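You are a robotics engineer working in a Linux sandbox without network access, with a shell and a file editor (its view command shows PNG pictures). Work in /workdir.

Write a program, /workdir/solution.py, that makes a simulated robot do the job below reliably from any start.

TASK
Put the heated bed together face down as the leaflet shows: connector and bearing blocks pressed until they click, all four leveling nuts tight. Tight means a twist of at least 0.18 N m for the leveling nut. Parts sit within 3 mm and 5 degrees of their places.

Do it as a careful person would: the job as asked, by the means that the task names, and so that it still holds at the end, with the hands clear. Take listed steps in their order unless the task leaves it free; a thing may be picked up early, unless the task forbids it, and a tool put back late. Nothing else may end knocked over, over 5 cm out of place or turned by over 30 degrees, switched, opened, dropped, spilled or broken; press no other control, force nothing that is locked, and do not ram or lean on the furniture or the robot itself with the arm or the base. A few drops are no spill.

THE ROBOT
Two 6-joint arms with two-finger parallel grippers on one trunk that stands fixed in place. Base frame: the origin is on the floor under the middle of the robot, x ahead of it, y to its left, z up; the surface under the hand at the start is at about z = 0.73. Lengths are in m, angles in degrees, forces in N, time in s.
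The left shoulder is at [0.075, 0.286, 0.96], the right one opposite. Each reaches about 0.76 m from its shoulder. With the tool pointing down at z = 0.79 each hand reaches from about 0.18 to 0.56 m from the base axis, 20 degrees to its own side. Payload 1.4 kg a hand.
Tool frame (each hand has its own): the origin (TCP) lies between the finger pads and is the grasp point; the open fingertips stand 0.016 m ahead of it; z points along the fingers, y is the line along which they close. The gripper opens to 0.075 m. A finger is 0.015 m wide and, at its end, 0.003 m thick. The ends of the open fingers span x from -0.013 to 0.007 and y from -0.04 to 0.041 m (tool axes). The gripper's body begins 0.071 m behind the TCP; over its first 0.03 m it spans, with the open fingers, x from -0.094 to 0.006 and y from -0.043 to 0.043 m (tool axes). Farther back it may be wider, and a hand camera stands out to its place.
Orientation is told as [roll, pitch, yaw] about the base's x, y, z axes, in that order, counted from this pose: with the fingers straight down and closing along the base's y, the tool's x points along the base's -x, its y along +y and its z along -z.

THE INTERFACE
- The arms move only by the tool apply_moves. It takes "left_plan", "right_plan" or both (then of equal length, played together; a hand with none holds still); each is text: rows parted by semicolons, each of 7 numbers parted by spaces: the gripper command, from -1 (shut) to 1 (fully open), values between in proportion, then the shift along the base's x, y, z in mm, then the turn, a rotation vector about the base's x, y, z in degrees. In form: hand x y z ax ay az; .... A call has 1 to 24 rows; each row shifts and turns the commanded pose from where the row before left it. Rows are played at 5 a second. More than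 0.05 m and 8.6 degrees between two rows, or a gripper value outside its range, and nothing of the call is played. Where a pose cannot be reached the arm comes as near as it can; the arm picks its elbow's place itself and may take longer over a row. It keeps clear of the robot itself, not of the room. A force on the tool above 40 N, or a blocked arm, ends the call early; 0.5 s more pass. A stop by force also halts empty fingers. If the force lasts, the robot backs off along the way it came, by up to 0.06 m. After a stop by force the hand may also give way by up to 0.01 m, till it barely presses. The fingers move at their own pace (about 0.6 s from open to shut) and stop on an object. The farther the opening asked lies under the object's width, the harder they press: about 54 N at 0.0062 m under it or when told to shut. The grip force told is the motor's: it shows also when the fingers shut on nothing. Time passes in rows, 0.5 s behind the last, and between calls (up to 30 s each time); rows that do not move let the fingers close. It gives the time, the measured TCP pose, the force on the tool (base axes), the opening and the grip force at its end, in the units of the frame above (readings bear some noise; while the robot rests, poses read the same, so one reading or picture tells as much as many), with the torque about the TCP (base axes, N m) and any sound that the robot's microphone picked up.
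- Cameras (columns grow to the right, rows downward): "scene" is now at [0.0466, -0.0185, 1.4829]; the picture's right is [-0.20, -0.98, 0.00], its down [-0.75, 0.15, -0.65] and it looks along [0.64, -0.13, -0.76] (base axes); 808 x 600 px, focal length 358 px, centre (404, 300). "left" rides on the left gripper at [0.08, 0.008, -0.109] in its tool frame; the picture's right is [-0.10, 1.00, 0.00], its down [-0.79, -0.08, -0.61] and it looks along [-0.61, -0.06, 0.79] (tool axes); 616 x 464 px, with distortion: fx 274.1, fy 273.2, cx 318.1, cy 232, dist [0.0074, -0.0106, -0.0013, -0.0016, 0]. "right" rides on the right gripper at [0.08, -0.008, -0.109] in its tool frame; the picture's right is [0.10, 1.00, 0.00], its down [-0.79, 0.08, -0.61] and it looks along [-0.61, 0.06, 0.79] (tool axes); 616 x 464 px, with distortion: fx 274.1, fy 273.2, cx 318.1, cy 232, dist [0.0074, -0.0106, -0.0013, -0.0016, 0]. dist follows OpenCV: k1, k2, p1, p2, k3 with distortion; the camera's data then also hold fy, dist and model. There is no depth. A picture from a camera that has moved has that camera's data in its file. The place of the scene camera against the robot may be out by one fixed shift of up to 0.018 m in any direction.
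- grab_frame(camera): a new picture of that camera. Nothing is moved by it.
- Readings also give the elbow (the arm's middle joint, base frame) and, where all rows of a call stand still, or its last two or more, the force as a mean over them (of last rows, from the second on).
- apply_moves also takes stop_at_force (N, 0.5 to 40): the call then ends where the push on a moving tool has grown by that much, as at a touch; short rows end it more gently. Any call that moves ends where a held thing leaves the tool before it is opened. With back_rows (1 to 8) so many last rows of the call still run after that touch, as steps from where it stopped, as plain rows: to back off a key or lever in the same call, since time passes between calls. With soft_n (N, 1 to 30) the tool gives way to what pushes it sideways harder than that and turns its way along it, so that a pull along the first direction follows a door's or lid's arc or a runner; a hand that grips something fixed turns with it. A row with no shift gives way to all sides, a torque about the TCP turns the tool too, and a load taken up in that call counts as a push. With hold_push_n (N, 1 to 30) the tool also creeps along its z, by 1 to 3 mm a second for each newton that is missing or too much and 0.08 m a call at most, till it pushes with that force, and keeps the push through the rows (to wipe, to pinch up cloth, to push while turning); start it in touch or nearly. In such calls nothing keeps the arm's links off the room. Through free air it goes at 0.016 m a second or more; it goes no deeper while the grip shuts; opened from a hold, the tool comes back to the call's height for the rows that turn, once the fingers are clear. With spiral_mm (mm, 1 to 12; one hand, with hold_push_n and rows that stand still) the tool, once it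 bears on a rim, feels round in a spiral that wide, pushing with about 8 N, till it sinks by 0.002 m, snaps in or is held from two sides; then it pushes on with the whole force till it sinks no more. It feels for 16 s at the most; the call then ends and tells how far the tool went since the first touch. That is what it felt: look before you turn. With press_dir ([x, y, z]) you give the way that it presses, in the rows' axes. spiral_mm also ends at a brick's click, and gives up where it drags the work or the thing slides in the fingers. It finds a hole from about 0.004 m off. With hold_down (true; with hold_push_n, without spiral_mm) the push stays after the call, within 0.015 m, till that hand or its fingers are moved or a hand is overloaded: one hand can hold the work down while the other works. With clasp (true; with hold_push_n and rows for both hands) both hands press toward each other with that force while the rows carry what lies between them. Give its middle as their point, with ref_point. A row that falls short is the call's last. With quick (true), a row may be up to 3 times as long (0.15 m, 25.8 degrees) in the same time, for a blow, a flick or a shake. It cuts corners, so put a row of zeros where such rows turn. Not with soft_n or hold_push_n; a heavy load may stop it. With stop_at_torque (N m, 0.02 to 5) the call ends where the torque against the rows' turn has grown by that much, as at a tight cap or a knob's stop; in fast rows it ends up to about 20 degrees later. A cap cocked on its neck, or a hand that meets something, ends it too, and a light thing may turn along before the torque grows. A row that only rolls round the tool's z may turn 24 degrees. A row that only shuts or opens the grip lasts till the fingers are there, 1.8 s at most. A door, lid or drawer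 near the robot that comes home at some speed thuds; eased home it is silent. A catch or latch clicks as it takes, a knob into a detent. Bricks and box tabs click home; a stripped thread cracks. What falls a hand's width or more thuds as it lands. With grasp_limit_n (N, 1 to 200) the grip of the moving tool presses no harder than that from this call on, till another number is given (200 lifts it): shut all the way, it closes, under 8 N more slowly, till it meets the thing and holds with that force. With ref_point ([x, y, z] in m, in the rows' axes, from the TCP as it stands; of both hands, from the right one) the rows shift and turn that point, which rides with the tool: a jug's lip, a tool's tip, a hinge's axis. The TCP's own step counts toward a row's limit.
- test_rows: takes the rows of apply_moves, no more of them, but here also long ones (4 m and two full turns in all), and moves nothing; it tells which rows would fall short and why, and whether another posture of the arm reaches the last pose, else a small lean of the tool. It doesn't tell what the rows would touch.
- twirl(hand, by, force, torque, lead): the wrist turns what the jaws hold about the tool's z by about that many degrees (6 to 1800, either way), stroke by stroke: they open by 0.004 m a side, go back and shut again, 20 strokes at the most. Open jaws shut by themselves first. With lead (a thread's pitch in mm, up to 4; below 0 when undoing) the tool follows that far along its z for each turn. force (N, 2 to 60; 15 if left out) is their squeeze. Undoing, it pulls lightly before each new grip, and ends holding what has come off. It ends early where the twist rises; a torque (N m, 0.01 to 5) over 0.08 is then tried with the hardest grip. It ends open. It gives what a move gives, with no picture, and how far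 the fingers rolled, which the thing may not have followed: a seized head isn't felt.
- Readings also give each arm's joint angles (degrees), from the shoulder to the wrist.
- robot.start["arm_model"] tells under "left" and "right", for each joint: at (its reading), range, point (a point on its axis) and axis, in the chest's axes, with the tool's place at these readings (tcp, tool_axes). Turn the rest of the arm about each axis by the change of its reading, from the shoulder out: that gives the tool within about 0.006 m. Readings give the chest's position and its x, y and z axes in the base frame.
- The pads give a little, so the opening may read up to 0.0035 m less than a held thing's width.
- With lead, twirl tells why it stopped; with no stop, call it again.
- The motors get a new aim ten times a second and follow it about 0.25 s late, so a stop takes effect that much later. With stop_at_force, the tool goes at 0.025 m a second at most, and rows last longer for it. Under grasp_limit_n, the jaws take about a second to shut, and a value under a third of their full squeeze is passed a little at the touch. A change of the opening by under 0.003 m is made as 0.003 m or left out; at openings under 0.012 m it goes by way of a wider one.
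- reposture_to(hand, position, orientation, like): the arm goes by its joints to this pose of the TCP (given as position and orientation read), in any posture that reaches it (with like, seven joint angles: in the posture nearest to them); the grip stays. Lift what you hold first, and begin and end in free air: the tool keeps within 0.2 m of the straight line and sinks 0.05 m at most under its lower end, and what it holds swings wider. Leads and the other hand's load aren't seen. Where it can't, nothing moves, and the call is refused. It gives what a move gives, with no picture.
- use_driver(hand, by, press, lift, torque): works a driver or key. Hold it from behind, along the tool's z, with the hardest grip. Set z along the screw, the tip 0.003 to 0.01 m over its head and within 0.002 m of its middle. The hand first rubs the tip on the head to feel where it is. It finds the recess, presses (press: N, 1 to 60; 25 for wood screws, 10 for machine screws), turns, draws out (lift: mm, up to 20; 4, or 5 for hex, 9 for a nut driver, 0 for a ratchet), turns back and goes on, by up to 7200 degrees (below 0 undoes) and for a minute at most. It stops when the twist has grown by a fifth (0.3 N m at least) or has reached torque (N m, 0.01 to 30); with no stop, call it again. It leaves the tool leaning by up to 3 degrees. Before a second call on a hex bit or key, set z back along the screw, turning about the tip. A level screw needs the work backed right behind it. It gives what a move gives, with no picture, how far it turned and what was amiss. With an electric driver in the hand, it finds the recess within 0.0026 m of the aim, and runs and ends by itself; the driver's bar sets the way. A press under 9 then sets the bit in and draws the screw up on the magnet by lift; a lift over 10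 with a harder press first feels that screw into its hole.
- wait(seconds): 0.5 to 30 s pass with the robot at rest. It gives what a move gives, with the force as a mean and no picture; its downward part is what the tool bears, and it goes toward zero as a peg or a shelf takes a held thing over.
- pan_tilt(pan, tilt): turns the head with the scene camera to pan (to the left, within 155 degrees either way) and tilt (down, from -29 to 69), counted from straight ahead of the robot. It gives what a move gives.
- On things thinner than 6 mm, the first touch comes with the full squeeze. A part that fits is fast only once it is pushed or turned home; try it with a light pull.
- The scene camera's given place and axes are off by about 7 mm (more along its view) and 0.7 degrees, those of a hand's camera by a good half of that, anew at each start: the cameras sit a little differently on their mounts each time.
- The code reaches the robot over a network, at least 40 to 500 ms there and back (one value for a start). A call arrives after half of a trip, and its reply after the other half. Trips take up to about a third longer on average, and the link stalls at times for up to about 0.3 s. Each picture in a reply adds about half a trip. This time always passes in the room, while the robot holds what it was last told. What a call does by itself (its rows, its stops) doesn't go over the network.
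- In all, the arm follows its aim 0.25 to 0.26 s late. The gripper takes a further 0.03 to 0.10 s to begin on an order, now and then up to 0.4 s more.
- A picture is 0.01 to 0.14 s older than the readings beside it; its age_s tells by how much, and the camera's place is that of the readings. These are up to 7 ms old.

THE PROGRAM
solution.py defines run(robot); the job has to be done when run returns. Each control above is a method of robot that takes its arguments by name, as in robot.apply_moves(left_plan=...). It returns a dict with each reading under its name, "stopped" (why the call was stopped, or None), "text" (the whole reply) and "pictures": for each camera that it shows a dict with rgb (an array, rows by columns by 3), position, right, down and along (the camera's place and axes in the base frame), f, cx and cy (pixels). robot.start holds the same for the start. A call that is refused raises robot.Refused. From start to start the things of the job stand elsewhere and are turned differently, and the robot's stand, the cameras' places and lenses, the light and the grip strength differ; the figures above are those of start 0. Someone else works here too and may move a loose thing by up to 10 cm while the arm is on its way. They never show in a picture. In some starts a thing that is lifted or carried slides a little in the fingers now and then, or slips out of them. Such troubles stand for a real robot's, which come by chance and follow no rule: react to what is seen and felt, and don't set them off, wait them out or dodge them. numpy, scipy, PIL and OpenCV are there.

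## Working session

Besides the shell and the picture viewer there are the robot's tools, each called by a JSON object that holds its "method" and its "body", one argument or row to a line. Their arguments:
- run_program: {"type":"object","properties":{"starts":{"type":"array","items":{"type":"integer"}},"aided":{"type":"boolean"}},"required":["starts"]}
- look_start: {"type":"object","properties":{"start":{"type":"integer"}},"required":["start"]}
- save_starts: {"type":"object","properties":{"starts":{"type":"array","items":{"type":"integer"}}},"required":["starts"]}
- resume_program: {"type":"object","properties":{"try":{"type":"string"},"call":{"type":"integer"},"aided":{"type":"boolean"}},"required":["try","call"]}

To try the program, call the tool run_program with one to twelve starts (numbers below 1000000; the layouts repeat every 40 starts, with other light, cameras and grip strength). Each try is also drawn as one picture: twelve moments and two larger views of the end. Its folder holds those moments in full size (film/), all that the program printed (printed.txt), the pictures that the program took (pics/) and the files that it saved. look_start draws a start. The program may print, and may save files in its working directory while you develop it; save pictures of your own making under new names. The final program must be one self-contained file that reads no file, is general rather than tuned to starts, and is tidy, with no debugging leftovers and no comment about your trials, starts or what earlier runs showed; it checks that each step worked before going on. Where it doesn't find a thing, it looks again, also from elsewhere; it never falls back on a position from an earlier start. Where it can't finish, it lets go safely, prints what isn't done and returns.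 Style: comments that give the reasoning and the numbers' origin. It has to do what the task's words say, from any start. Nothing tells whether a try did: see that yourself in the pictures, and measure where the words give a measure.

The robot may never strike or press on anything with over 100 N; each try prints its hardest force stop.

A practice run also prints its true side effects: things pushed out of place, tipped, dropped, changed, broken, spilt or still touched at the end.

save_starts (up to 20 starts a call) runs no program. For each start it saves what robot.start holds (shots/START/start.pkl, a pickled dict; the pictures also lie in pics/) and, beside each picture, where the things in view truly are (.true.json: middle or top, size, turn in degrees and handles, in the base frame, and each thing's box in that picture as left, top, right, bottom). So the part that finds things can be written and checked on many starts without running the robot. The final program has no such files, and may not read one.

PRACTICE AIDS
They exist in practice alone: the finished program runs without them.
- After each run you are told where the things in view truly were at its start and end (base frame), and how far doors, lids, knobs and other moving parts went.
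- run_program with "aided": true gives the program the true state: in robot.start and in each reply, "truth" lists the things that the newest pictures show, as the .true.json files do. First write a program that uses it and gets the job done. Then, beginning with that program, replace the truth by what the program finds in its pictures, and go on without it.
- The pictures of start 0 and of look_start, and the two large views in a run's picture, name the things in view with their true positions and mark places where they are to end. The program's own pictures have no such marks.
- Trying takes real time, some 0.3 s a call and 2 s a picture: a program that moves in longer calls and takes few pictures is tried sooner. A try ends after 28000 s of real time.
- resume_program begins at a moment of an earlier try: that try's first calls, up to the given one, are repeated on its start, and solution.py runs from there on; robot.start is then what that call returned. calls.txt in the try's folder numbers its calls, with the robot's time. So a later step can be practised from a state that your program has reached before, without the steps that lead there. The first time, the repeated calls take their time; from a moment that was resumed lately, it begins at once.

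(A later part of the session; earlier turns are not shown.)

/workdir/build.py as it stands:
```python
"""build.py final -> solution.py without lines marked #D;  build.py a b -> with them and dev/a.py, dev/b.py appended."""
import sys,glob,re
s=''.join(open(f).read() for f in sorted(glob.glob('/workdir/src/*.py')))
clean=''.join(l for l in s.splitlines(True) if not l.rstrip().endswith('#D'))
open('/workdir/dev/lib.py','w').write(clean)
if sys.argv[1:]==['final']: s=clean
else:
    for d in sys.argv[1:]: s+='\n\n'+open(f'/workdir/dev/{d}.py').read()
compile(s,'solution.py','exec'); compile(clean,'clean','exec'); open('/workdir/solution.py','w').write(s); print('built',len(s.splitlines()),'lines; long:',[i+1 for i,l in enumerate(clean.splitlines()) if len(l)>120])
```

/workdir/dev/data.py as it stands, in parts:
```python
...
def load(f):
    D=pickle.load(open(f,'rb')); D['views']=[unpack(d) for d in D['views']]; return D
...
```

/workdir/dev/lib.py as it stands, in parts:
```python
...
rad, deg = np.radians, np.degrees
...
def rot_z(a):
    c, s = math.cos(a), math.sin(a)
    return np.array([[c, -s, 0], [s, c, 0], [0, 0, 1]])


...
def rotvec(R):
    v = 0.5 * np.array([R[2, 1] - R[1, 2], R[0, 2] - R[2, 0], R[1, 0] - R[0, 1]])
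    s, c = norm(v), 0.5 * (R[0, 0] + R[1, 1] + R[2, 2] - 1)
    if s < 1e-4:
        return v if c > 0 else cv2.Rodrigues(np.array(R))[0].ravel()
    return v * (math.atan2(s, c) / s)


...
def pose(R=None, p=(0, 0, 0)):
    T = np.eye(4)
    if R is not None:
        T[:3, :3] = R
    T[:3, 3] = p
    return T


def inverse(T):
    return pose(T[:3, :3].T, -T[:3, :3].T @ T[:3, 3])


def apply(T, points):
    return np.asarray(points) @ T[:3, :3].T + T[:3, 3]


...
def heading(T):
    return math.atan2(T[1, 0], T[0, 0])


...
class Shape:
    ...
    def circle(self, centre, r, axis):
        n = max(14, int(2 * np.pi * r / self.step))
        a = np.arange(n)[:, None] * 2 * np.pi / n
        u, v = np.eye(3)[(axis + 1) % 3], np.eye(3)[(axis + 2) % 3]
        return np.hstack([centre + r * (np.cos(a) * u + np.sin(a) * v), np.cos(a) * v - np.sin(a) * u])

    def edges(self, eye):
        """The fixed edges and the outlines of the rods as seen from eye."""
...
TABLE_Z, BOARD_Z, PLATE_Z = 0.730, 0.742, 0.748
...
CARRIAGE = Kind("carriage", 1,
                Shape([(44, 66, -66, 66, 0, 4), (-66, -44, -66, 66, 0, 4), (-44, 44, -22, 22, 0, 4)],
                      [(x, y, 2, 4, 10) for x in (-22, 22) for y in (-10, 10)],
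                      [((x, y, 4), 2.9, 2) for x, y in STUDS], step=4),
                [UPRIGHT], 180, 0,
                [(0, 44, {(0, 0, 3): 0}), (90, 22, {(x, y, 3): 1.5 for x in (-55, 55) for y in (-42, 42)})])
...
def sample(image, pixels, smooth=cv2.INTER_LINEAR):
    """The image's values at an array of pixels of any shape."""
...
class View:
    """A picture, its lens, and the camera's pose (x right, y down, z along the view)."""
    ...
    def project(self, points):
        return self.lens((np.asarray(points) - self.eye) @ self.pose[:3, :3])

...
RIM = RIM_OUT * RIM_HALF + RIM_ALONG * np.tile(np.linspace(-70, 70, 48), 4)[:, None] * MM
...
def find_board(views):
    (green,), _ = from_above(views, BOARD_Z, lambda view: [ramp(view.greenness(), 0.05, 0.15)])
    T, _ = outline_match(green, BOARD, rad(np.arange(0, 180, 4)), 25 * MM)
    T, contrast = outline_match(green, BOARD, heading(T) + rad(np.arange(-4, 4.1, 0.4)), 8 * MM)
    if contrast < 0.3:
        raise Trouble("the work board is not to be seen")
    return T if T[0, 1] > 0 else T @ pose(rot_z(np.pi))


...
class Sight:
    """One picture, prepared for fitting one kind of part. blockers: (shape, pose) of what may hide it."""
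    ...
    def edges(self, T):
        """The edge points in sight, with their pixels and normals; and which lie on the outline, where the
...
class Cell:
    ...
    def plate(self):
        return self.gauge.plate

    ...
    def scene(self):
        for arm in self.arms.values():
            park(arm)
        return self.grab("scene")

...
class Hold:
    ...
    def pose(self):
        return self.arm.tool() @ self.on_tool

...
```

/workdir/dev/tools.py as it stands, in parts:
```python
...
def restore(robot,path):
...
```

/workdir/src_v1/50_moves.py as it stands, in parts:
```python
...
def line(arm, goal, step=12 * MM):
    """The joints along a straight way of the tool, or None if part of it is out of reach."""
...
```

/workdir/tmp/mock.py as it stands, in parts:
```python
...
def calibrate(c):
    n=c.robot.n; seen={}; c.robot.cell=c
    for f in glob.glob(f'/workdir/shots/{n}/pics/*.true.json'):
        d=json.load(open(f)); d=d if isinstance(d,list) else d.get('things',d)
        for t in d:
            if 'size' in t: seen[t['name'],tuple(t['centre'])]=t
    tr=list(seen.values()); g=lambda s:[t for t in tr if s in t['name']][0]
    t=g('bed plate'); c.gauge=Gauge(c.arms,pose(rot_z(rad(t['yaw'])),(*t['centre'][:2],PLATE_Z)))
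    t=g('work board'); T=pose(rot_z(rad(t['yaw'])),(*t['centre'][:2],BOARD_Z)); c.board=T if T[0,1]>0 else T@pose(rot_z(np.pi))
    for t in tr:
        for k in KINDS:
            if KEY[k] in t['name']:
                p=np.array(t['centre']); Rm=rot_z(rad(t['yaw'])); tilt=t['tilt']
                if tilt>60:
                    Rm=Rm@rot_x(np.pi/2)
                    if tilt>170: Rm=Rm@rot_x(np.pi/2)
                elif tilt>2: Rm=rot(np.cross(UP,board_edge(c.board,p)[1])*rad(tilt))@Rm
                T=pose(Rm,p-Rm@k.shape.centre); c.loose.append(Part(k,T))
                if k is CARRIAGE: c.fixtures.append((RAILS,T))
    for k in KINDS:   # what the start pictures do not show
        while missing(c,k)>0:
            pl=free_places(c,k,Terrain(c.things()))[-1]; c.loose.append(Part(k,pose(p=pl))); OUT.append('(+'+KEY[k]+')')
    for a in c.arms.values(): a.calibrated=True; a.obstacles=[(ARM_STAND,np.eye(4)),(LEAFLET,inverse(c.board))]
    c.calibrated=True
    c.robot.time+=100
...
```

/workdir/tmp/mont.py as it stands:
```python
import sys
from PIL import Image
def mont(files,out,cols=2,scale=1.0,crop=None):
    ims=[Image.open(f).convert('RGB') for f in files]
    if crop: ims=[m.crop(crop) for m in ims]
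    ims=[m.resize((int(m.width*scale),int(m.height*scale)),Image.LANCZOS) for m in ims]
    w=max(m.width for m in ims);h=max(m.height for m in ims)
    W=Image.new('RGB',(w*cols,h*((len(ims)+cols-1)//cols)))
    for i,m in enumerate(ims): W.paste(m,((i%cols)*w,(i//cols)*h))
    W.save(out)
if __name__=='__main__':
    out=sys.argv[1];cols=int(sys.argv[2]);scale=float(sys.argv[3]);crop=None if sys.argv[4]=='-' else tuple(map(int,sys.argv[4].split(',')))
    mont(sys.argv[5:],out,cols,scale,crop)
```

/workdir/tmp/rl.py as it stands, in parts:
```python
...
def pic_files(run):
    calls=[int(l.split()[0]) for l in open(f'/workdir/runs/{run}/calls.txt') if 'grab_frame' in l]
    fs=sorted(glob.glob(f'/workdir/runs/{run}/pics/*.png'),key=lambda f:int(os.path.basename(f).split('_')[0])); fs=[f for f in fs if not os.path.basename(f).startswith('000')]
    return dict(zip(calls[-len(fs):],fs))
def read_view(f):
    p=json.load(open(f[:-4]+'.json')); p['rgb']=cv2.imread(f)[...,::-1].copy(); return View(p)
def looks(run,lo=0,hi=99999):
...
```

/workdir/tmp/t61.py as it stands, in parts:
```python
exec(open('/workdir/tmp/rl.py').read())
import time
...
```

```bash
cd /workdir; sed -n '/===== .*carriage/,/TROUBLE no grip/p' runs/033_start19/log.txt | cut -c1-240 | head -90
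```

```text
===== 833.8 carriage final cost 1.09 left from [544.1 221.2 755.2] 0.05 to [434.5  -3.3 766. ] 0.0 tilts 17.95 18.0 [-2.8  0.  11.6] 44.0 [-38.  51.  77.  36. -13. -36.]
  take carriage 0.84 [-0.8 -0.1 -0.2 -0.3 -0.3  0.1] None open 72.0 room 13.8 gap [ -1.5  -0.7 -22.6  -0.5   0.    0.1] #538 TRUE-mine [-1.4  3.4  1. ] tilt 0 yaw 1
  take carriage 0.8 [0.  0.8 0.  0.1 0.1 0.1] 0 open 72.0 room 13.8 gap [ 2.2  0.2  2.3 -0.1  0.1  0.1] #545 TRUE-mine [-1.4  2.5  0.9] tilt 0 yaw 0
  shut 43.6 44.0 31.6
   look 0.74 0  moved [ 0.6 -0.1  0.1 -0.7 -0.1  0.1] 0 #553 TRUE-mine [-1.5  3.1  0.9] tilt 0 yaw 1
   look 0.77 68  moved [0. 0. 0. 0. 0. 0.] 1 #556 TRUE-mine [-0.3  0.8  0.5] tilt 1 yaw 0
   look 0.85 90  moved [-0.   0.   0.1 -0.  -0.6  0.1] 0 #565 TRUE-mine [0.  0.9 0.8] tilt 1 yaw 1
   look 0.86 82  moved [0. 0. 0. 0. 0. 0.] 0 #573 TRUE-mine [-0.2  0.8  1. ] tilt 2 yaw -0
   look 0.87 81  moved [0. 0. 0. 0. 0. 0.] 0 #581 TRUE-mine [-0.1 -0.2  0.4] tilt 2 yaw 0
  try 938.8 looks 4 miss [-0.3 -0.9  0.   1.7 -1.8  0. ] height 0.59
   look 0.83 93 S moved [0. 0. 0. 0. 0. 0.] 0 #584 TRUE-mine [-0.2 -0.5  1.2] tilt 2 yaw -0
  at [-0.4 -0.6  2.8  1.6 -1.7  0.1] read [-0.5 -0.9  2.7] [0.6, -0.5, 1.2]
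   depth fix [ 0.  -0.3 -0.2]
  in place? carriage 0.23 [-0.2  0.6 -0.4  0.   1.  -0.2] 93 #588 TRUE-mine [ 1. -0.  1.] tilt 0 yaw 0
  in place? carriage 0.17 [ 0.3 -0.1 -0.3  1.1  0.3  0.9] None #591 TRUE-mine [ 1. -0.  1.] tilt 0 yaw 0
  in place? carriage 0.27 [ 0.4 -0.  -2.2  2.4 -0.1 -0.4] None #593 TRUE-mine [ 1. -0.  1.] tilt 0 yaw 0
TROUBLE the carriage did not stay in its place @ do do 961.7 assemble do
TROUBLE the bed plate is not to be made out 998.9 assemble take_stock check_plate
  in place? tall spacer 0.05 [ 0.2 -0.2  0.6  0.2  0.5  0. ] 95 #624 TRUE-mine [1.1 0.1 1. ] tilt 180 yaw 0
  in place? tall spacer 0.32 [ 0.7  0.3  0.2 -1.6 -1.2  0. ] 53 #626 TRUE-mine [1.1 0.1 1. ] tilt 180 yaw 0
  in place? tall spacer 0.16 [ 0.1  0.6 -2.8  0.3 -0.3  0. ] 111 #629 TRUE-mine [0.9 0.1 1. ] tilt 0 yaw 0
  in place? tall spacer 0.1 [ 0.1 -0.1 -0.2  0.7  0.3  0. ] None #631 TRUE-mine [0.9 0.1 1. ] tilt 0 yaw 0
  in place? tall spacer 0.15 [-0.5  0.3 -2.4  0.1 -1.  -0. ] 101 #633 TRUE-mine [-0.1 -0.1  1. ] tilt 0 yaw 0
  in place? tall spacer 0.13 [-0.3  0.1 -2.9 -0.  -0.9  0. ] 101 #635 TRUE-mine [-0.1 -0.1  1. ] tilt 0 yaw 0
  in place? short spacer 0.39 [ 0.1  0.2  0.1  2.  -0.7  0. ] 103 #638 TRUE-mine [ 0.1 -0.1  0.5] tilt 0 yaw 0
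  in place? strain relief 0.69 [ 0.8  0.6 -0.7  2.   0.4  1.9] 70 #640 TRUE-mine [ 0.  -0.1  0.5] tilt 0 yaw 1
spots tall spacer [(0.74, 453, 575), (0.7, 420, 485), (0.55, 363, 47), (0.52, 468, 87), (0.46, 375, 455)]
examine tall spacer False 0.3 [452.5 575.  740. ] [445.7 584.3 736.8] tilt 14.12 #659 TRUE-mine [  16.9 -499.6   21.2] tilt 0 yaw -0
examine tall spacer True 0.17 [452.5 575.  740. ] [452.3 578.1 740. ] tilt 65.21 #662 TRUE-mine [  10.4 -493.2   18. ] tilt 0 yaw 0
examine tall spacer False 0.27 [420. 485. 740.] [423.2 493.1 731.6] tilt 90.07 #666 TRUE-mine [  40.5 -408.7   26.4] tilt 0 yaw -0
examine tall spacer True 0.23 [420. 485. 740.] [424.8 489.2 737.7] tilt 67.57 #668 TRUE-mine [  39.1 -404.7   20.3] tilt 0 yaw 0
examine tall spacer False 0.55 [362.5  47.5 752. ] [363.6  48.1 739.3] tilt 0.08 #672 TRUE-mine [ 1.2 -0.6 18.7] tilt 0 yaw -0
examine tall spacer False 0.17 [467.5  87.5 752. ] [467.9  86.9 754.6] tilt 95.96 #676 TRUE-mine [ 1.2 -1.8  3.4] tilt 0 yaw 0
examine tall spacer True 0.11 [467.5  87.5 752. ] [467.6  96.7 749.4] tilt 18.62 #678 TRUE-mine [  1.5 -12.    8.6] tilt 0 yaw 0
examine tall spacer False 0.35 [375. 455. 740.] [377.6 454.6 740.7] tilt 98.21 #682 TRUE-mine [  87.  -371.    17.3] tilt 0 yaw 0
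examine tall spacer True 0.32 [375. 455. 740.] [377.7 453.4 742. ] tilt 90.06 #684 TRUE-mine [  86.9 -369.8   16. ] tilt 0 yaw 0
spots carriage [(0.37, 638, 412)]
examine carriage False 0.12 [637.5 412.5 754. ] [638.8 410.7 754.3] tilt 0.07 #688 TRUE-mine [-207.6 -393.9   17.7] tilt 0 yaw -66
examine carriage True 0.17 [637.5 412.5 754. ] [637.3 400.5 778.7] tilt 26.87 #690 TRUE-mine [-206.  -383.7   -6.7] tilt 0 yaw -35
spots bearing block [(0.85, 298, -60), (0.51, 618, -223), (0.49, 648, -218)]
spots leveling nut [(0.94, 565, -155), (0.94, 423, -228), (0.93, 430, -315), (0.92, 360, -170), (0.35, 528, 487), (0.34, 505, 495)]
spots tall spacer [(0.57, 468, 90), (0.55, 505, -23), (0.48, 363, 47), (0.27, 583, -558), (0.16, 548, -525)]
examine tall spacer False 0.22 [467.5  90.  752. ] [464.9  83.8 756.4] tilt 90.0 #708 TRUE-mine [4.4 0.9 1.6] tilt 0 yaw 0
examine tall spacer True 0.18 [467.5  90.  752. ] [465.9  82.5 752.2] tilt 107.88 #711 TRUE-mine [3.4 2.2 5.8] tilt 0 yaw -0
examine tall spacer False 0.19 [505.  -22.5 752. ] [510.9 -29.9 755.9] tilt 90.08 #716 TRUE-mine [-4.2 11.2  2.1] tilt 180 yaw -0
examine tall spacer True 0.19 [505.  -22.5 752. ] [510.1 -26.9 749.8] tilt 90.0 #719 TRUE-mine [-3.4  8.1  8.2] tilt 180 yaw -0
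examine tall spacer False 0.05 [ 582.5 -557.5  740. ] [ 566.5 -555.3  743.9] tilt 89.93 #723 TRUE-mine [-53.4 537.1  14.1] tilt 180 yaw -0
examine tall spacer True 0.05 [ 582.5 -557.5  740. ] [ 607.1 -572.7  713.1] tilt 89.99 #725 TRUE-mine [-93.8 555.   44.9] tilt 180 yaw -0
examine tall spacer False 0.05 [ 547.5 -525.   740. ] [ 546.4 -539.   736.7] tilt 89.98 #729 TRUE-mine [-33.4 520.5  21.3] tilt 180 yaw -0
examine tall spacer True 0.03 [ 547.5 -525.   740. ] [ 558.  -554.5  733.4] tilt 112.33 #731 TRUE-mine [-44.9 536.2  24.6] tilt 180 yaw 0
spots carriage [(0.38, 603, 445)]
examine carriage False 0.14 [602.5 445.  754. ] [594.  454.8 741.1] tilt 0.11 #736 TRUE-mine [-163.2 -438.6   30.9] tilt 0 yaw 19
examine carriage True 0.15 [602.5 445.  754. ] [602.4 440.2 773.9] tilt 26.78 #738 TRUE-mine [-171.4 -423.8   -1.9] tilt 0 yaw 15
spots bearing block [(0.86, 298, -63), (0.55, 618, -223), (0.53, 650, -220)]
spots leveling nut [(0.95, 430, -315), (0.91, 565, -155), (0.9, 423, -228), (0.89, 360, -170), (0.36, 568, -543), (0.36, 458, 92)]
SAVED c03_738 call 738 cpu 93.14
TROUBLE no grip brings the tall spacer to its place @ do do mount choose_carry 1260.6 assemble do
```

```bash
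cd /workdir; cat tmp/sh.py; ls runs/033_start19 runs/033_start19/pics | head -30; python3 - <<'E'
import cv2,glob,numpy as np
d='/workdir/runs/033_start19/pics/'
fs=[glob.glob(d+f'{n:03d}_*.png') or glob.glob(d+f'{n:04d}_*.png') for n in (584,588,591,593)]
print(fs)
E
```

```text
"""sh.py run lo hi [step] [cols]: montage of the shots with call numbers in lo..hi"""
import sys,glob,os,subprocess
r,lo,hi=sys.argv[1],int(sys.argv[2]),int(sys.argv[3]); st=int(sys.argv[4]) if len(sys.argv)>4 else 1
fs=[f for f in sorted(glob.glob(f'/workdir/runs/{r}/s/*.jpg')) if lo<=int(os.path.basename(f)[:4])<=hi][::st][:30]
subprocess.run(['python3','/workdir/tmp/mont.py','/workdir/tmp/m.jpg',sys.argv[5] if len(sys.argv)>5 else '6','1','-']+fs)
runs/033_start19:
c00_213.pkl
c01_251.pkl
c02_1002.pkl
c02_1149.pkl
c02_312.pkl
c02_862.pkl
c03_1306.pkl
c03_342.pkl
c03_738.pkl
c04_370.pkl
c05_450.pkl
c06_534.pkl
calls.txt
film
film.png
gauge.txt
glides.txt
log.txt
looks.pkl
pics
printed.txt
pulses.txt
s
solution.py

runs/033_start19/pics:
000_left.json
000_left.png
000_right.json
[[], [], [], []]
```

View /workdir/runs/033_start11/film.png

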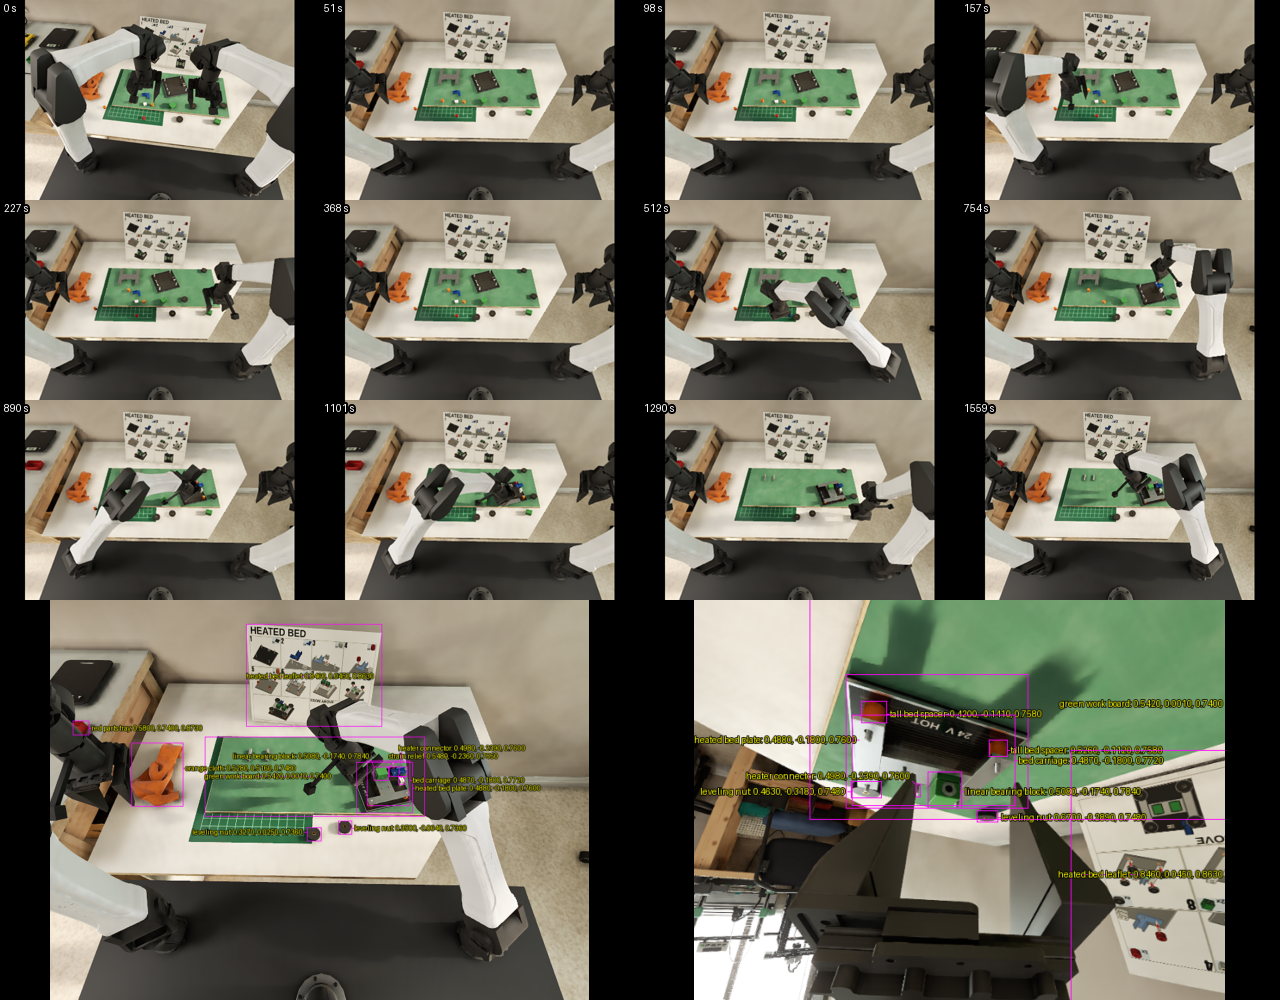

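```bash
cd /workdir; export OMP_NUM_THREADS=1; python3 build.py final >/dev/null; ls runs/033_start11/pics | grep scene | head -4; cat > tmp/t71.py <<'E'
import sys,json,glob,pickle; sys.path.insert(0,'/workdir/dev')
from lib import *
from PIL import Image
ims=[]
for n in (11,19,24,25,9,5):
    r=f'/workdir/runs/033_start{n}'; f=sorted(glob.glob(r+'/pics/*scene.png'))[1]; j=json.load(open(f[:-4]+'.json')); j['rgb']=np.array(Image.open(f).convert('RGB')); v=View(j)
    seen=[]
    for g in glob.glob(f'/workdir/shots/{n}/pics/*.true.json'):
        d=json.load(open(g)); seen+= d if isinstance(d,list) else d.get('things',d)
    t=[t for t in seen if 'work board' in t['name']][0]; T=pose(rot_z(rad(t['yaw'])),(*t['centre'][:2],TABLE_Z)); B=T if T[0,1]>0 else T@pose(rot_z(np.pi))
    x,y=np.meshgrid(np.arange(-.64,.64,.002),np.arange(.3,-.42,-.002)); im=sample(v.picture,v.project(apply(B,np.stack([x,y,0*x],-1))))[...,::-1].copy()
    for gx in np.arange(-.6,.61,.1): cv2.line(im,(int((gx+.64)/.002),0),(int((gx+.64)/.002),360),(255,0,0) if abs(gx)>.01 else (0,0,255),1)
    for gy in np.arange(-.4,.31,.1): cv2.line(im,(0,int((.3-gy)/.002)),(640,int((.3-gy)/.002)),(255,0,0) if abs(gy)>.01 else (0,0,255),1)
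    cv2.putText(im,str(n),(5,20),0,.7,(0,255,255),2); ims.append(im)
cv2.imwrite('tmp/m.jpg',np.vstack([np.hstack(ims[i:i+2]) for i in (0,2,4)]))
E
python3 tmp/t71.py
```

```text
000_scene.json
000_scene.png
005_scene.json
005_scene.png
```

View /workdir/tmp/m.jpg

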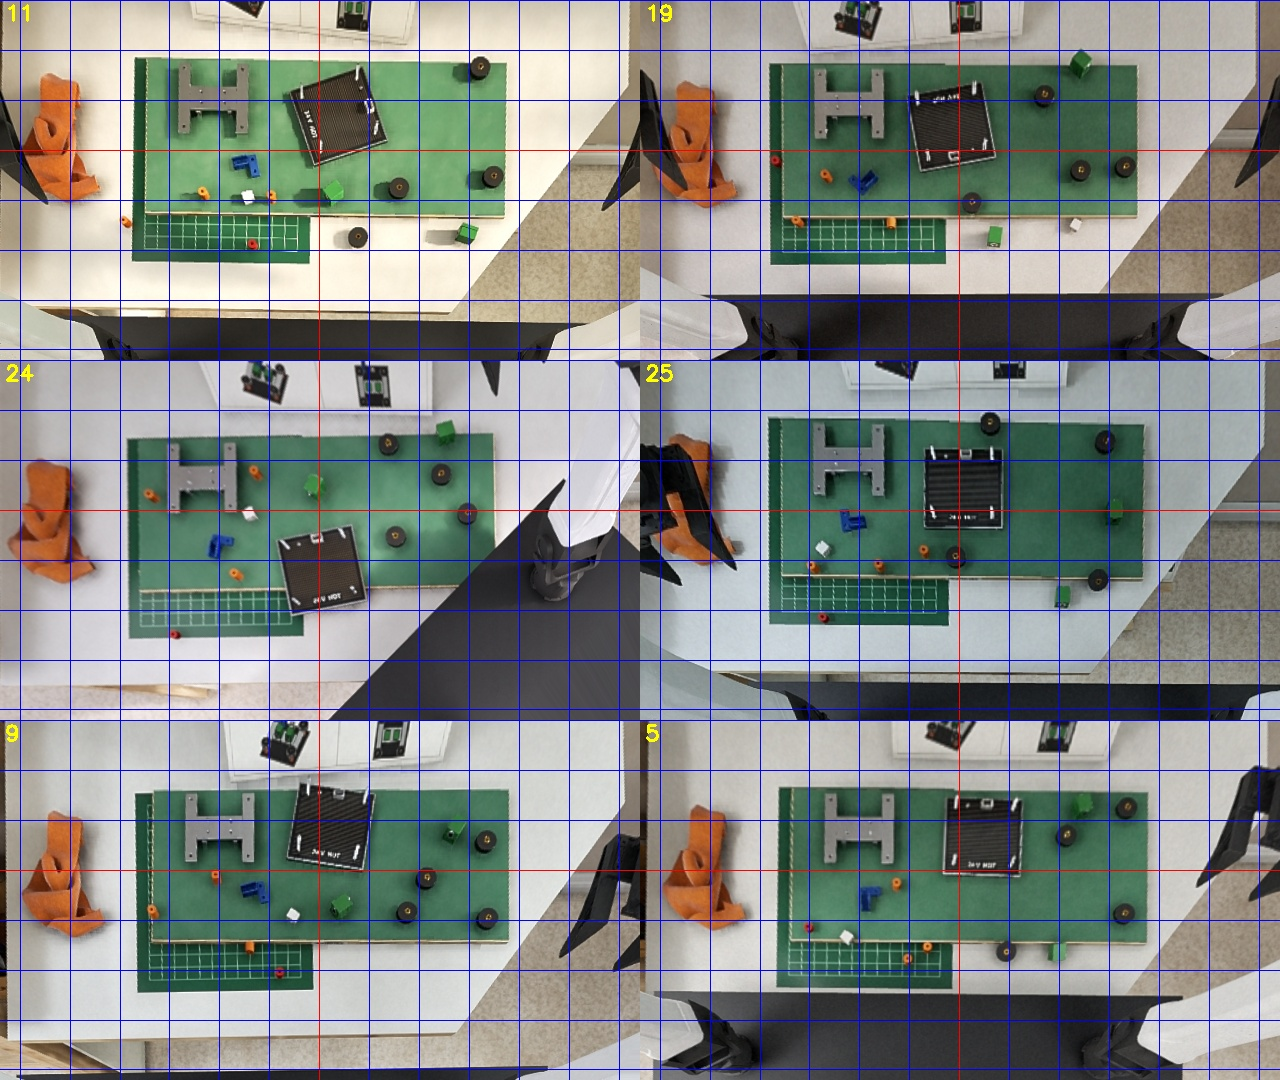

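```bash
cd /workdir; python3 tmp/sh.py 033_start19 581 595 1 5; cat tmp/rl.py; ls runs/033_start19/pics | sed -n 1,12p; sed -n '/^left 9[3-9][0-9]/p' runs/033_start19/gauge.txt | cut -c1-170
```

```text
"""loading of runs: views with poses"""
import sys,glob,json,pickle,os
sys.path.insert(0,'/workdir/dev')
src=''.join(open(f).read() for f in sorted(glob.glob('/workdir/src/*.py')))
exec(''.join(l for l in src.splitlines(True) if not l.rstrip().endswith('#D'))); exec(open('/workdir/dev/tools.py').read())
def P(*a,file='log'):
    if file=='log': print(*[round(float(x),2) if isinstance(x,(float,np.floating)) else x for x in a])
def pic_files(run):
    calls=[int(l.split()[0]) for l in open(f'/workdir/runs/{run}/calls.txt') if 'grab_frame' in l]
    fs=sorted(glob.glob(f'/workdir/runs/{run}/pics/*.png'),key=lambda f:int(os.path.basename(f).split('_')[0])); fs=[f for f in fs if not os.path.basename(f).startswith('000')]
    return dict(zip(calls[-len(fs):],fs))
def read_view(f):
    p=json.load(open(f[:-4]+'.json')); p['rgb']=cv2.imread(f)[...,::-1].copy(); return View(p)
def looks(run,lo=0,hi=99999):
    arms=restore(None,sorted(glob.glob(f'/workdir/runs/{run}/c[01]*.pkl'))[-1]).arms
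    fs=pic_files(run); f=open(f'/workdir/runs/{run}/looks.pkl','rb')
    while True:
        try: n,name,kind,T,vp,tool,op,side=pickle.load(f)
        except EOFError: return
        if lo<=n<=hi and n in fs:
            v=read_view(fs[n]); v.pose,v.opening,v.call,v.name,v.kind,v.T,v.side=vp,op,n,name,named()[kind],T,side
            v.hand=inverse(arms[side].mount@moved(np.eye(4),arms[side].errors[MOUNT]))
            for s in (1,-1): v.cover(apply(v.tool,finger(op,s)*MM),3)
            yield v
000_left.json
000_left.png
000_right.json
000_right.png
000_scene.json
000_scene.png
005_scene.json
005_scene.png
008_left.json
008_left.png
010_left.json
010_left.png
left 930.3  False 82 82 82 blur 0.71 chi 1.05 [-0.2  0.1  0.   0.  -0.  -0. ] 0 
left 938.8  False 82 81 82 blur 0.68 chi 1.78 [-0.1 -0.3 -0.1  0.  -0.  -0. ] 0 
left 943.9 S False 93 93 93 blur 4.94 chi 0.13 [-0.4 -0.3 -0.1 -0.  -0.1 -0. ] 0 
left 948.6  True 161 23 113 blur 2.46 chi 0.63 [ 0.1 -0.2 -0.4 -0.   0.  -0.1] 0 
left 948.6  True 161 21 117 blur 3.68 chi 1.95 [-0.5 -0.2 -0.2  0.1  0.6 -0.4] 5 
left 948.6  True 161 21 117 blur 11.27 chi 0.27 [-0.4 -0.1 -0.   0.1  0.7 -0.5] 7 
left 948.6  True 161 93 159 blur 11.27 chi 26.05 [12.2 10.2 16.7  0.5  6.7 -4.7] 7 drawn
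left 994.1  False 139 10 137 blur 17.8 chi 0.34 [ 5.6 -1.6 -1.6  0.  -0.4  0.4] 0 
left 994.1  False 139 85 105 blur 17.8 chi 11.61 [  1.5 -22.4 -24.4   0.    1.4  -1.3] 0 drawn
left 994.1  False 139 11 137 blur 17.89 chi 0.34 [ 5.6 -1.6 -1.6  0.  -0.4  0.4] 5 
left 994.1  False 139 85 105 blur 17.89 chi 11.69 [  1.5 -22.4 -24.4   0.    1.4  -1.3] 5 drawn
left 998.9  False 132 40 132 blur 0.8 chi 2.85 [-0.4  0.4  0.6 -0.  -0.  -0. ] 0 
left 998.9  False 132 40 133 blur 2.01 chi 0.7 [-0.2  0.3  0.9 -0.  -0.  -0. ] 5 
```

View /workdir/tmp/m.jpg

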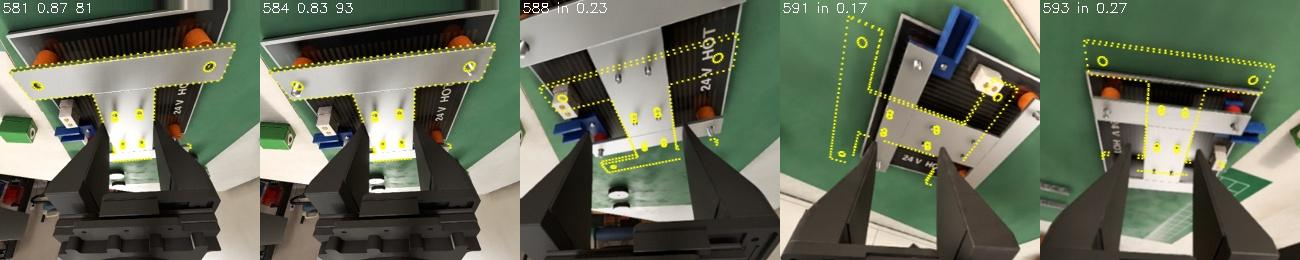

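```bash
cd /workdir; export OMP_NUM_THREADS=1; sed -n '583,590p' runs/033_start19/calls.txt | cut -c1-250; tail -n +1 runs/033_start19/glides.txt | wc -l; cat > tmp/t72.py <<'E'
exec(open('/workdir/tmp/rl.py').read())
run='033_start19'; fs=pic_files(run); L={v.call:v for v in looks(run,581,593)}
raw={n:read_view(fs[n]) for n in L}
a,b=L[581],L[588]
b.pose=a.pose@inverse(raw[581].pose)@raw[588].pose
print(raw[581].eye,raw[584].eye,raw[588].eye)
c=restore(None,f'/workdir/runs/{run}/c06_534.pkl')
im=cv2.resize(b.picture[...,::-1],None,fx=2,fy=2,interpolation=cv2.INTER_CUBIC)
for u in b.project(apply(c.plate,RIM)): cv2.circle(im,tuple((2*u+.5).round().astype(int)),1,(0,0,255),-1)
s=Sight(b,CARRIAGE)
for u in s.edges(c.plate@pose(p=(0,0,.018)))[1]: cv2.circle(im,tuple((2*u+.5).round().astype(int)),1,(0,255,255),-1)
cv2.imwrite('tmp/m.jpg',im)
E
python3 -u tmp/t72.py
```

```text
583 943.9 s apply_moves
584 944.0 s grab_frame
585 945.3 s apply_moves
586 946.8 s apply_moves
587 948.6 s apply_moves
588 948.6 s grab_frame
589 953.7 s apply_moves
590 957.7 s apply_moves
537
[0.4 0.1 0.9] [0.4 0.1 0.9] [0.4 0.1 0.9]
```

View /workdir/tmp/m.jpg

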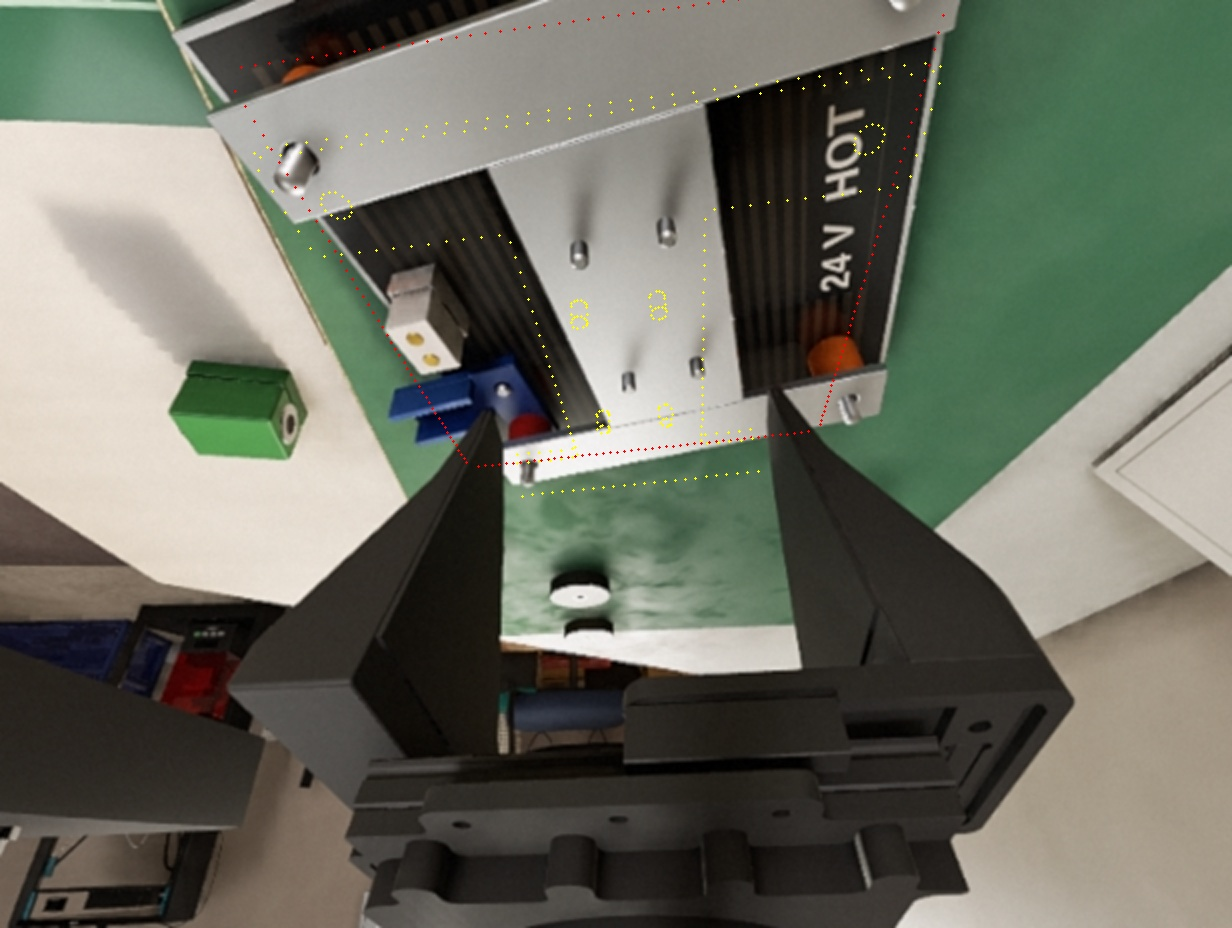

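```bash
cd /workdir; export OMP_NUM_THREADS=1; cat > tmp/t72.py <<'E'
exec(open('/workdir/tmp/rl.py').read())
run='033_start19'; fs=pic_files(run)
for n in (556,565,573,581,584,588): v=read_view(fs[n]); print(n,v.eye*1e3,deg(rotvec(v.pose[:3,:3])))
for k in ('c05_450','c06_534','c03_738'):
    c=restore(None,f'/workdir/runs/{run}/{k}.pkl'); print(k,c.plate[:3,3]*1e3,deg(heading(c.plate)))
E
python3 -u tmp/t72.py; ls runs/033_start19/pics | grep true | head -3; ls runs/033_start19/film; grep -n "" runs/033_start19/glides.txt | awk 'NR>=195 && NR<=232' | cut -c1-150; sed -n '/^left 8[3-9][0-9]/p' runs/033_start19/gauge.txt | cut -c1-170
```

```text
556 [414.1  98.7 883.8] [121.6   8.1   6.9]
565 [413.5  98.8 869.4] [121.8   7.5   8.7]
573 [412.5  99.5 867.7] [120.5   7.    8.7]
581 [411.9  99.9 865.7] [120.1   6.7   9.2]
584 [411.6  99.8 855.2] [120.4   7.    8.9]
588 [411.5 102.4 884.6] [120.6   7.2   9.1]
c05_450 [434.2  -3.9 748. ] 101.43310058411244
c06_534 [434.5  -3.3 748. ] 101.44964312263934
c03_738 [435.2  14.3 748. ] 109.69961822472078
00_0s.png
01_50s.png
02_133s.png
03_226s.png
04_361s.png
05_556s.png
06_851s.png
07_1042s.png
08_1294s.png
09_1593s.png
10_2176s.png
11_2448s.png
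195:glide right True True [-0.2 -0.4 -0.4  0.1 -0.1  0. ] [ 62.   26.9  -7.7 -27.3   4.6  13.1]
196:glide right True True [ 0.1  0.1 -0.2  0.1 -0.   0.1] [ 1.6 -3.3  5.  -1.8 -0.   0.3]
197:glide right True True [ 0.  -0.4  0.  -0.3  0.  -0.1] [-63.9 -24.3   3.5  27.9  -4.8 -13.2]
198:glide left True True [-0.2 -0.7  0.3  0.2 -0.5 -0. ] [  0.    0.6   7.6 -15.9  -1.5  10.2]
199:glide left True True [ 0.  -0.4  0.1  0.1 -0.2 -0.3] [ 31.3 -15.1  15.5  -0.6   0.9  -0.6]
200:glide left True True [ 0.  -0.4 -0.4  0.3  0.  -0.2] [ -8.4  39.8 -45.  -10.8  -0.6   1.9]
201:glide left True True [ 0.   0.1  0.4 -0.4  0.   0. ] [ 36.5 -25.7  23.4  26.6  -0.  -11.5]
202:glide right True True [ 0.1 -0.4 -0.4  0.2 -0.1  0.1] [ -0.    9.4  -3.7 -14.1   1.7   0. ]
203:glide right True True [ 0.2 -0.3 -0.2 -0.2 -0.2  0.1] [-44.5  -8.6  11.1  -2.2  -0.9   0.6]
204:glide right True True [ 0.1 -0.1 -0.2 -0.3 -0.1 -0.4] [  7.8  22.3 -28.9  -1.4   0.5  -0.6]
205:glide right True True [-0.1 -0.2  0.2 -0.3 -0.2 -0.1] [-38.9 -23.1  21.9  17.7  -1.4  11.7]
206:glide left True True [ 0.  -0.2 -0.2  0.2 -0.1 -0. ] [  8.3  36.5 -24.6 -20.3  -0.   11.7]
207:glide left True True [ 0.2 -0.1 -0.4 -0.1 -0.   0.3] [-3.2  4.6 -8.5 10.   7.9 78.1]
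208:glide left True True [ 0.1 -0.1 -0.5 -0.1 -0.   0.1] [   5.1    3.2   -5.7    2.8    0.  -154.7]
209:glide left True True [ 0.   0.6  0.1 -0.1  0.   0.1] [ -7.2 -17.6  31.4 -13.4  -0.2  -0.7]
210:glide left True True [0.1 0.5 0.3 0.2 0.  0.1] [ -3.9  -6.2  10.1  -9.5  11.1 103.4]
211:glide left True True [-0.1 -0.3 -0.2 -0.1 -0.1  0. ] [-2.4  3.2 -5.6  7.7  4.4 52.6]
212:glide left True True [ 0.1  0.1  0.  -0.2 -0.3 -0. ] [ 0.  -3.   3.7 -1.6 -1.3 -1.2]
213:glide left True True [ 0.1  0.1  0.   0.   0.1 -0. ] [   3.4   -1.7    2.7   -6.2  -11.1 -102.9]
214:glide left True True [-0.3  0.  -0.1 -0.2 -0.1 -0.1] [ 12.2  13.6 -22.6   9.    0.1   0.3]
215:glide left True True [ 0.1 -0.2 -0.4 -0.4  0.1 -0.1] [ -3.2   1.9  -3.5   6.8  11.2 102.3]
216:glide left True True [-0.   0.4  0.2  0.3 -0.2  0.1] [  1.3  -3.1   5.8  -8.1  -4.3 -51.5]
217:glide left True True [ 0.1  0.2  0.3  0.2 -0.   0.1] [ 55.9 -13.7  23.9  -3.1   0.   -2. ]
218:glide left True True [ 0.3 -0.3 -0.3 -0.3  0.2  0.4] [   1.9   -3.5    4.1   -2.2   -7.8 -101.9]
219:glide left True True [-0.1 -0.1 -0.1 -0.1 -0.2  0.4] [-0.9 -4.4  6.8 -7.6  3.9 -0. ]
220:glide left True True [-0.2 -0.5  1.2 -0.5  0.1  0.1] [-17.1  47.6   0.   26.1  -0.   -0. ]
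221:glide left True True [0.  0.6 0.3 0.3 0.3 0.1] [-8.  -4.4  9.1 -2.  20.1 55.7]
222:glide left True True [ 0.1  0.  -0.1 -0.   0.5  0.2] [  20.8   -0.4   12.9   -9.1  -47.9 -114.4]
223:glide left True True [ 0.2 -0.6  0.  -0.2 -0.1 -0.2] [-54.6 -51.   55.8   5.7  20.8   8. ]
224:glide left True True [-0.   0.   0.4  0.2 -0.4 -0.5] [-0.   2.5 -1.9  0.   0.4 -0.1]
225:glide left True True [ 0.1 -0.2 -0.6  0.  -0.  -0.1] [  0.6  31.2 -44.1   3.4  -1.8  23.8]
226:glide left True True [ 0.1 -0.3  0.   0.2 -0.  -0.4] [ 28.2 -32.3  37.7   9.4   8.3  15.2]
227:glide right True True [ 0.1 -0.  -0.1  0.1 -0.1 -0.3] [ -0.    5.8   1.  -15.1   1.8 -11.1]
228:glide right True True [-0.   0.1  0.3  0.3 -0.2 -0.3] [-50.7   0.   20.3  -1.4  -1.    1.2]
229:glide right True True [ 0.1 -0.1 -0.3  0.4 -0.1  0. ] [ 21.   34.3 -36.8 -13.7   0.9  -1.7]
230:glide right True True [-0.  -0.   0.1 -0.2 -0.   0.1] [-39.9 -21.2  16.1  29.1  -1.6  11.4]
231:glide left True True [-0.1 -0.  -0.2  0.4  0.5  0.2] [-53.8  33.3 -19.  -22.3   0.   11.5]
232:glide left True True [ 0.1  0.  -0.3 -0.2  0.2  0.3] [-7.1  0.6 -1.7  6.3 16.4 82. ]
left 889.8  False 35 1 34 blur 0.55 chi 0.92 [ 0.1  0.4 -0.1 -0.1 -0.  -0. ] 0 
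left 889.8  False 35 4 34 blur 1.41 chi 1.8 [-1.3  1.2  1.4 -0.  -0.2  0.2] 5 
```

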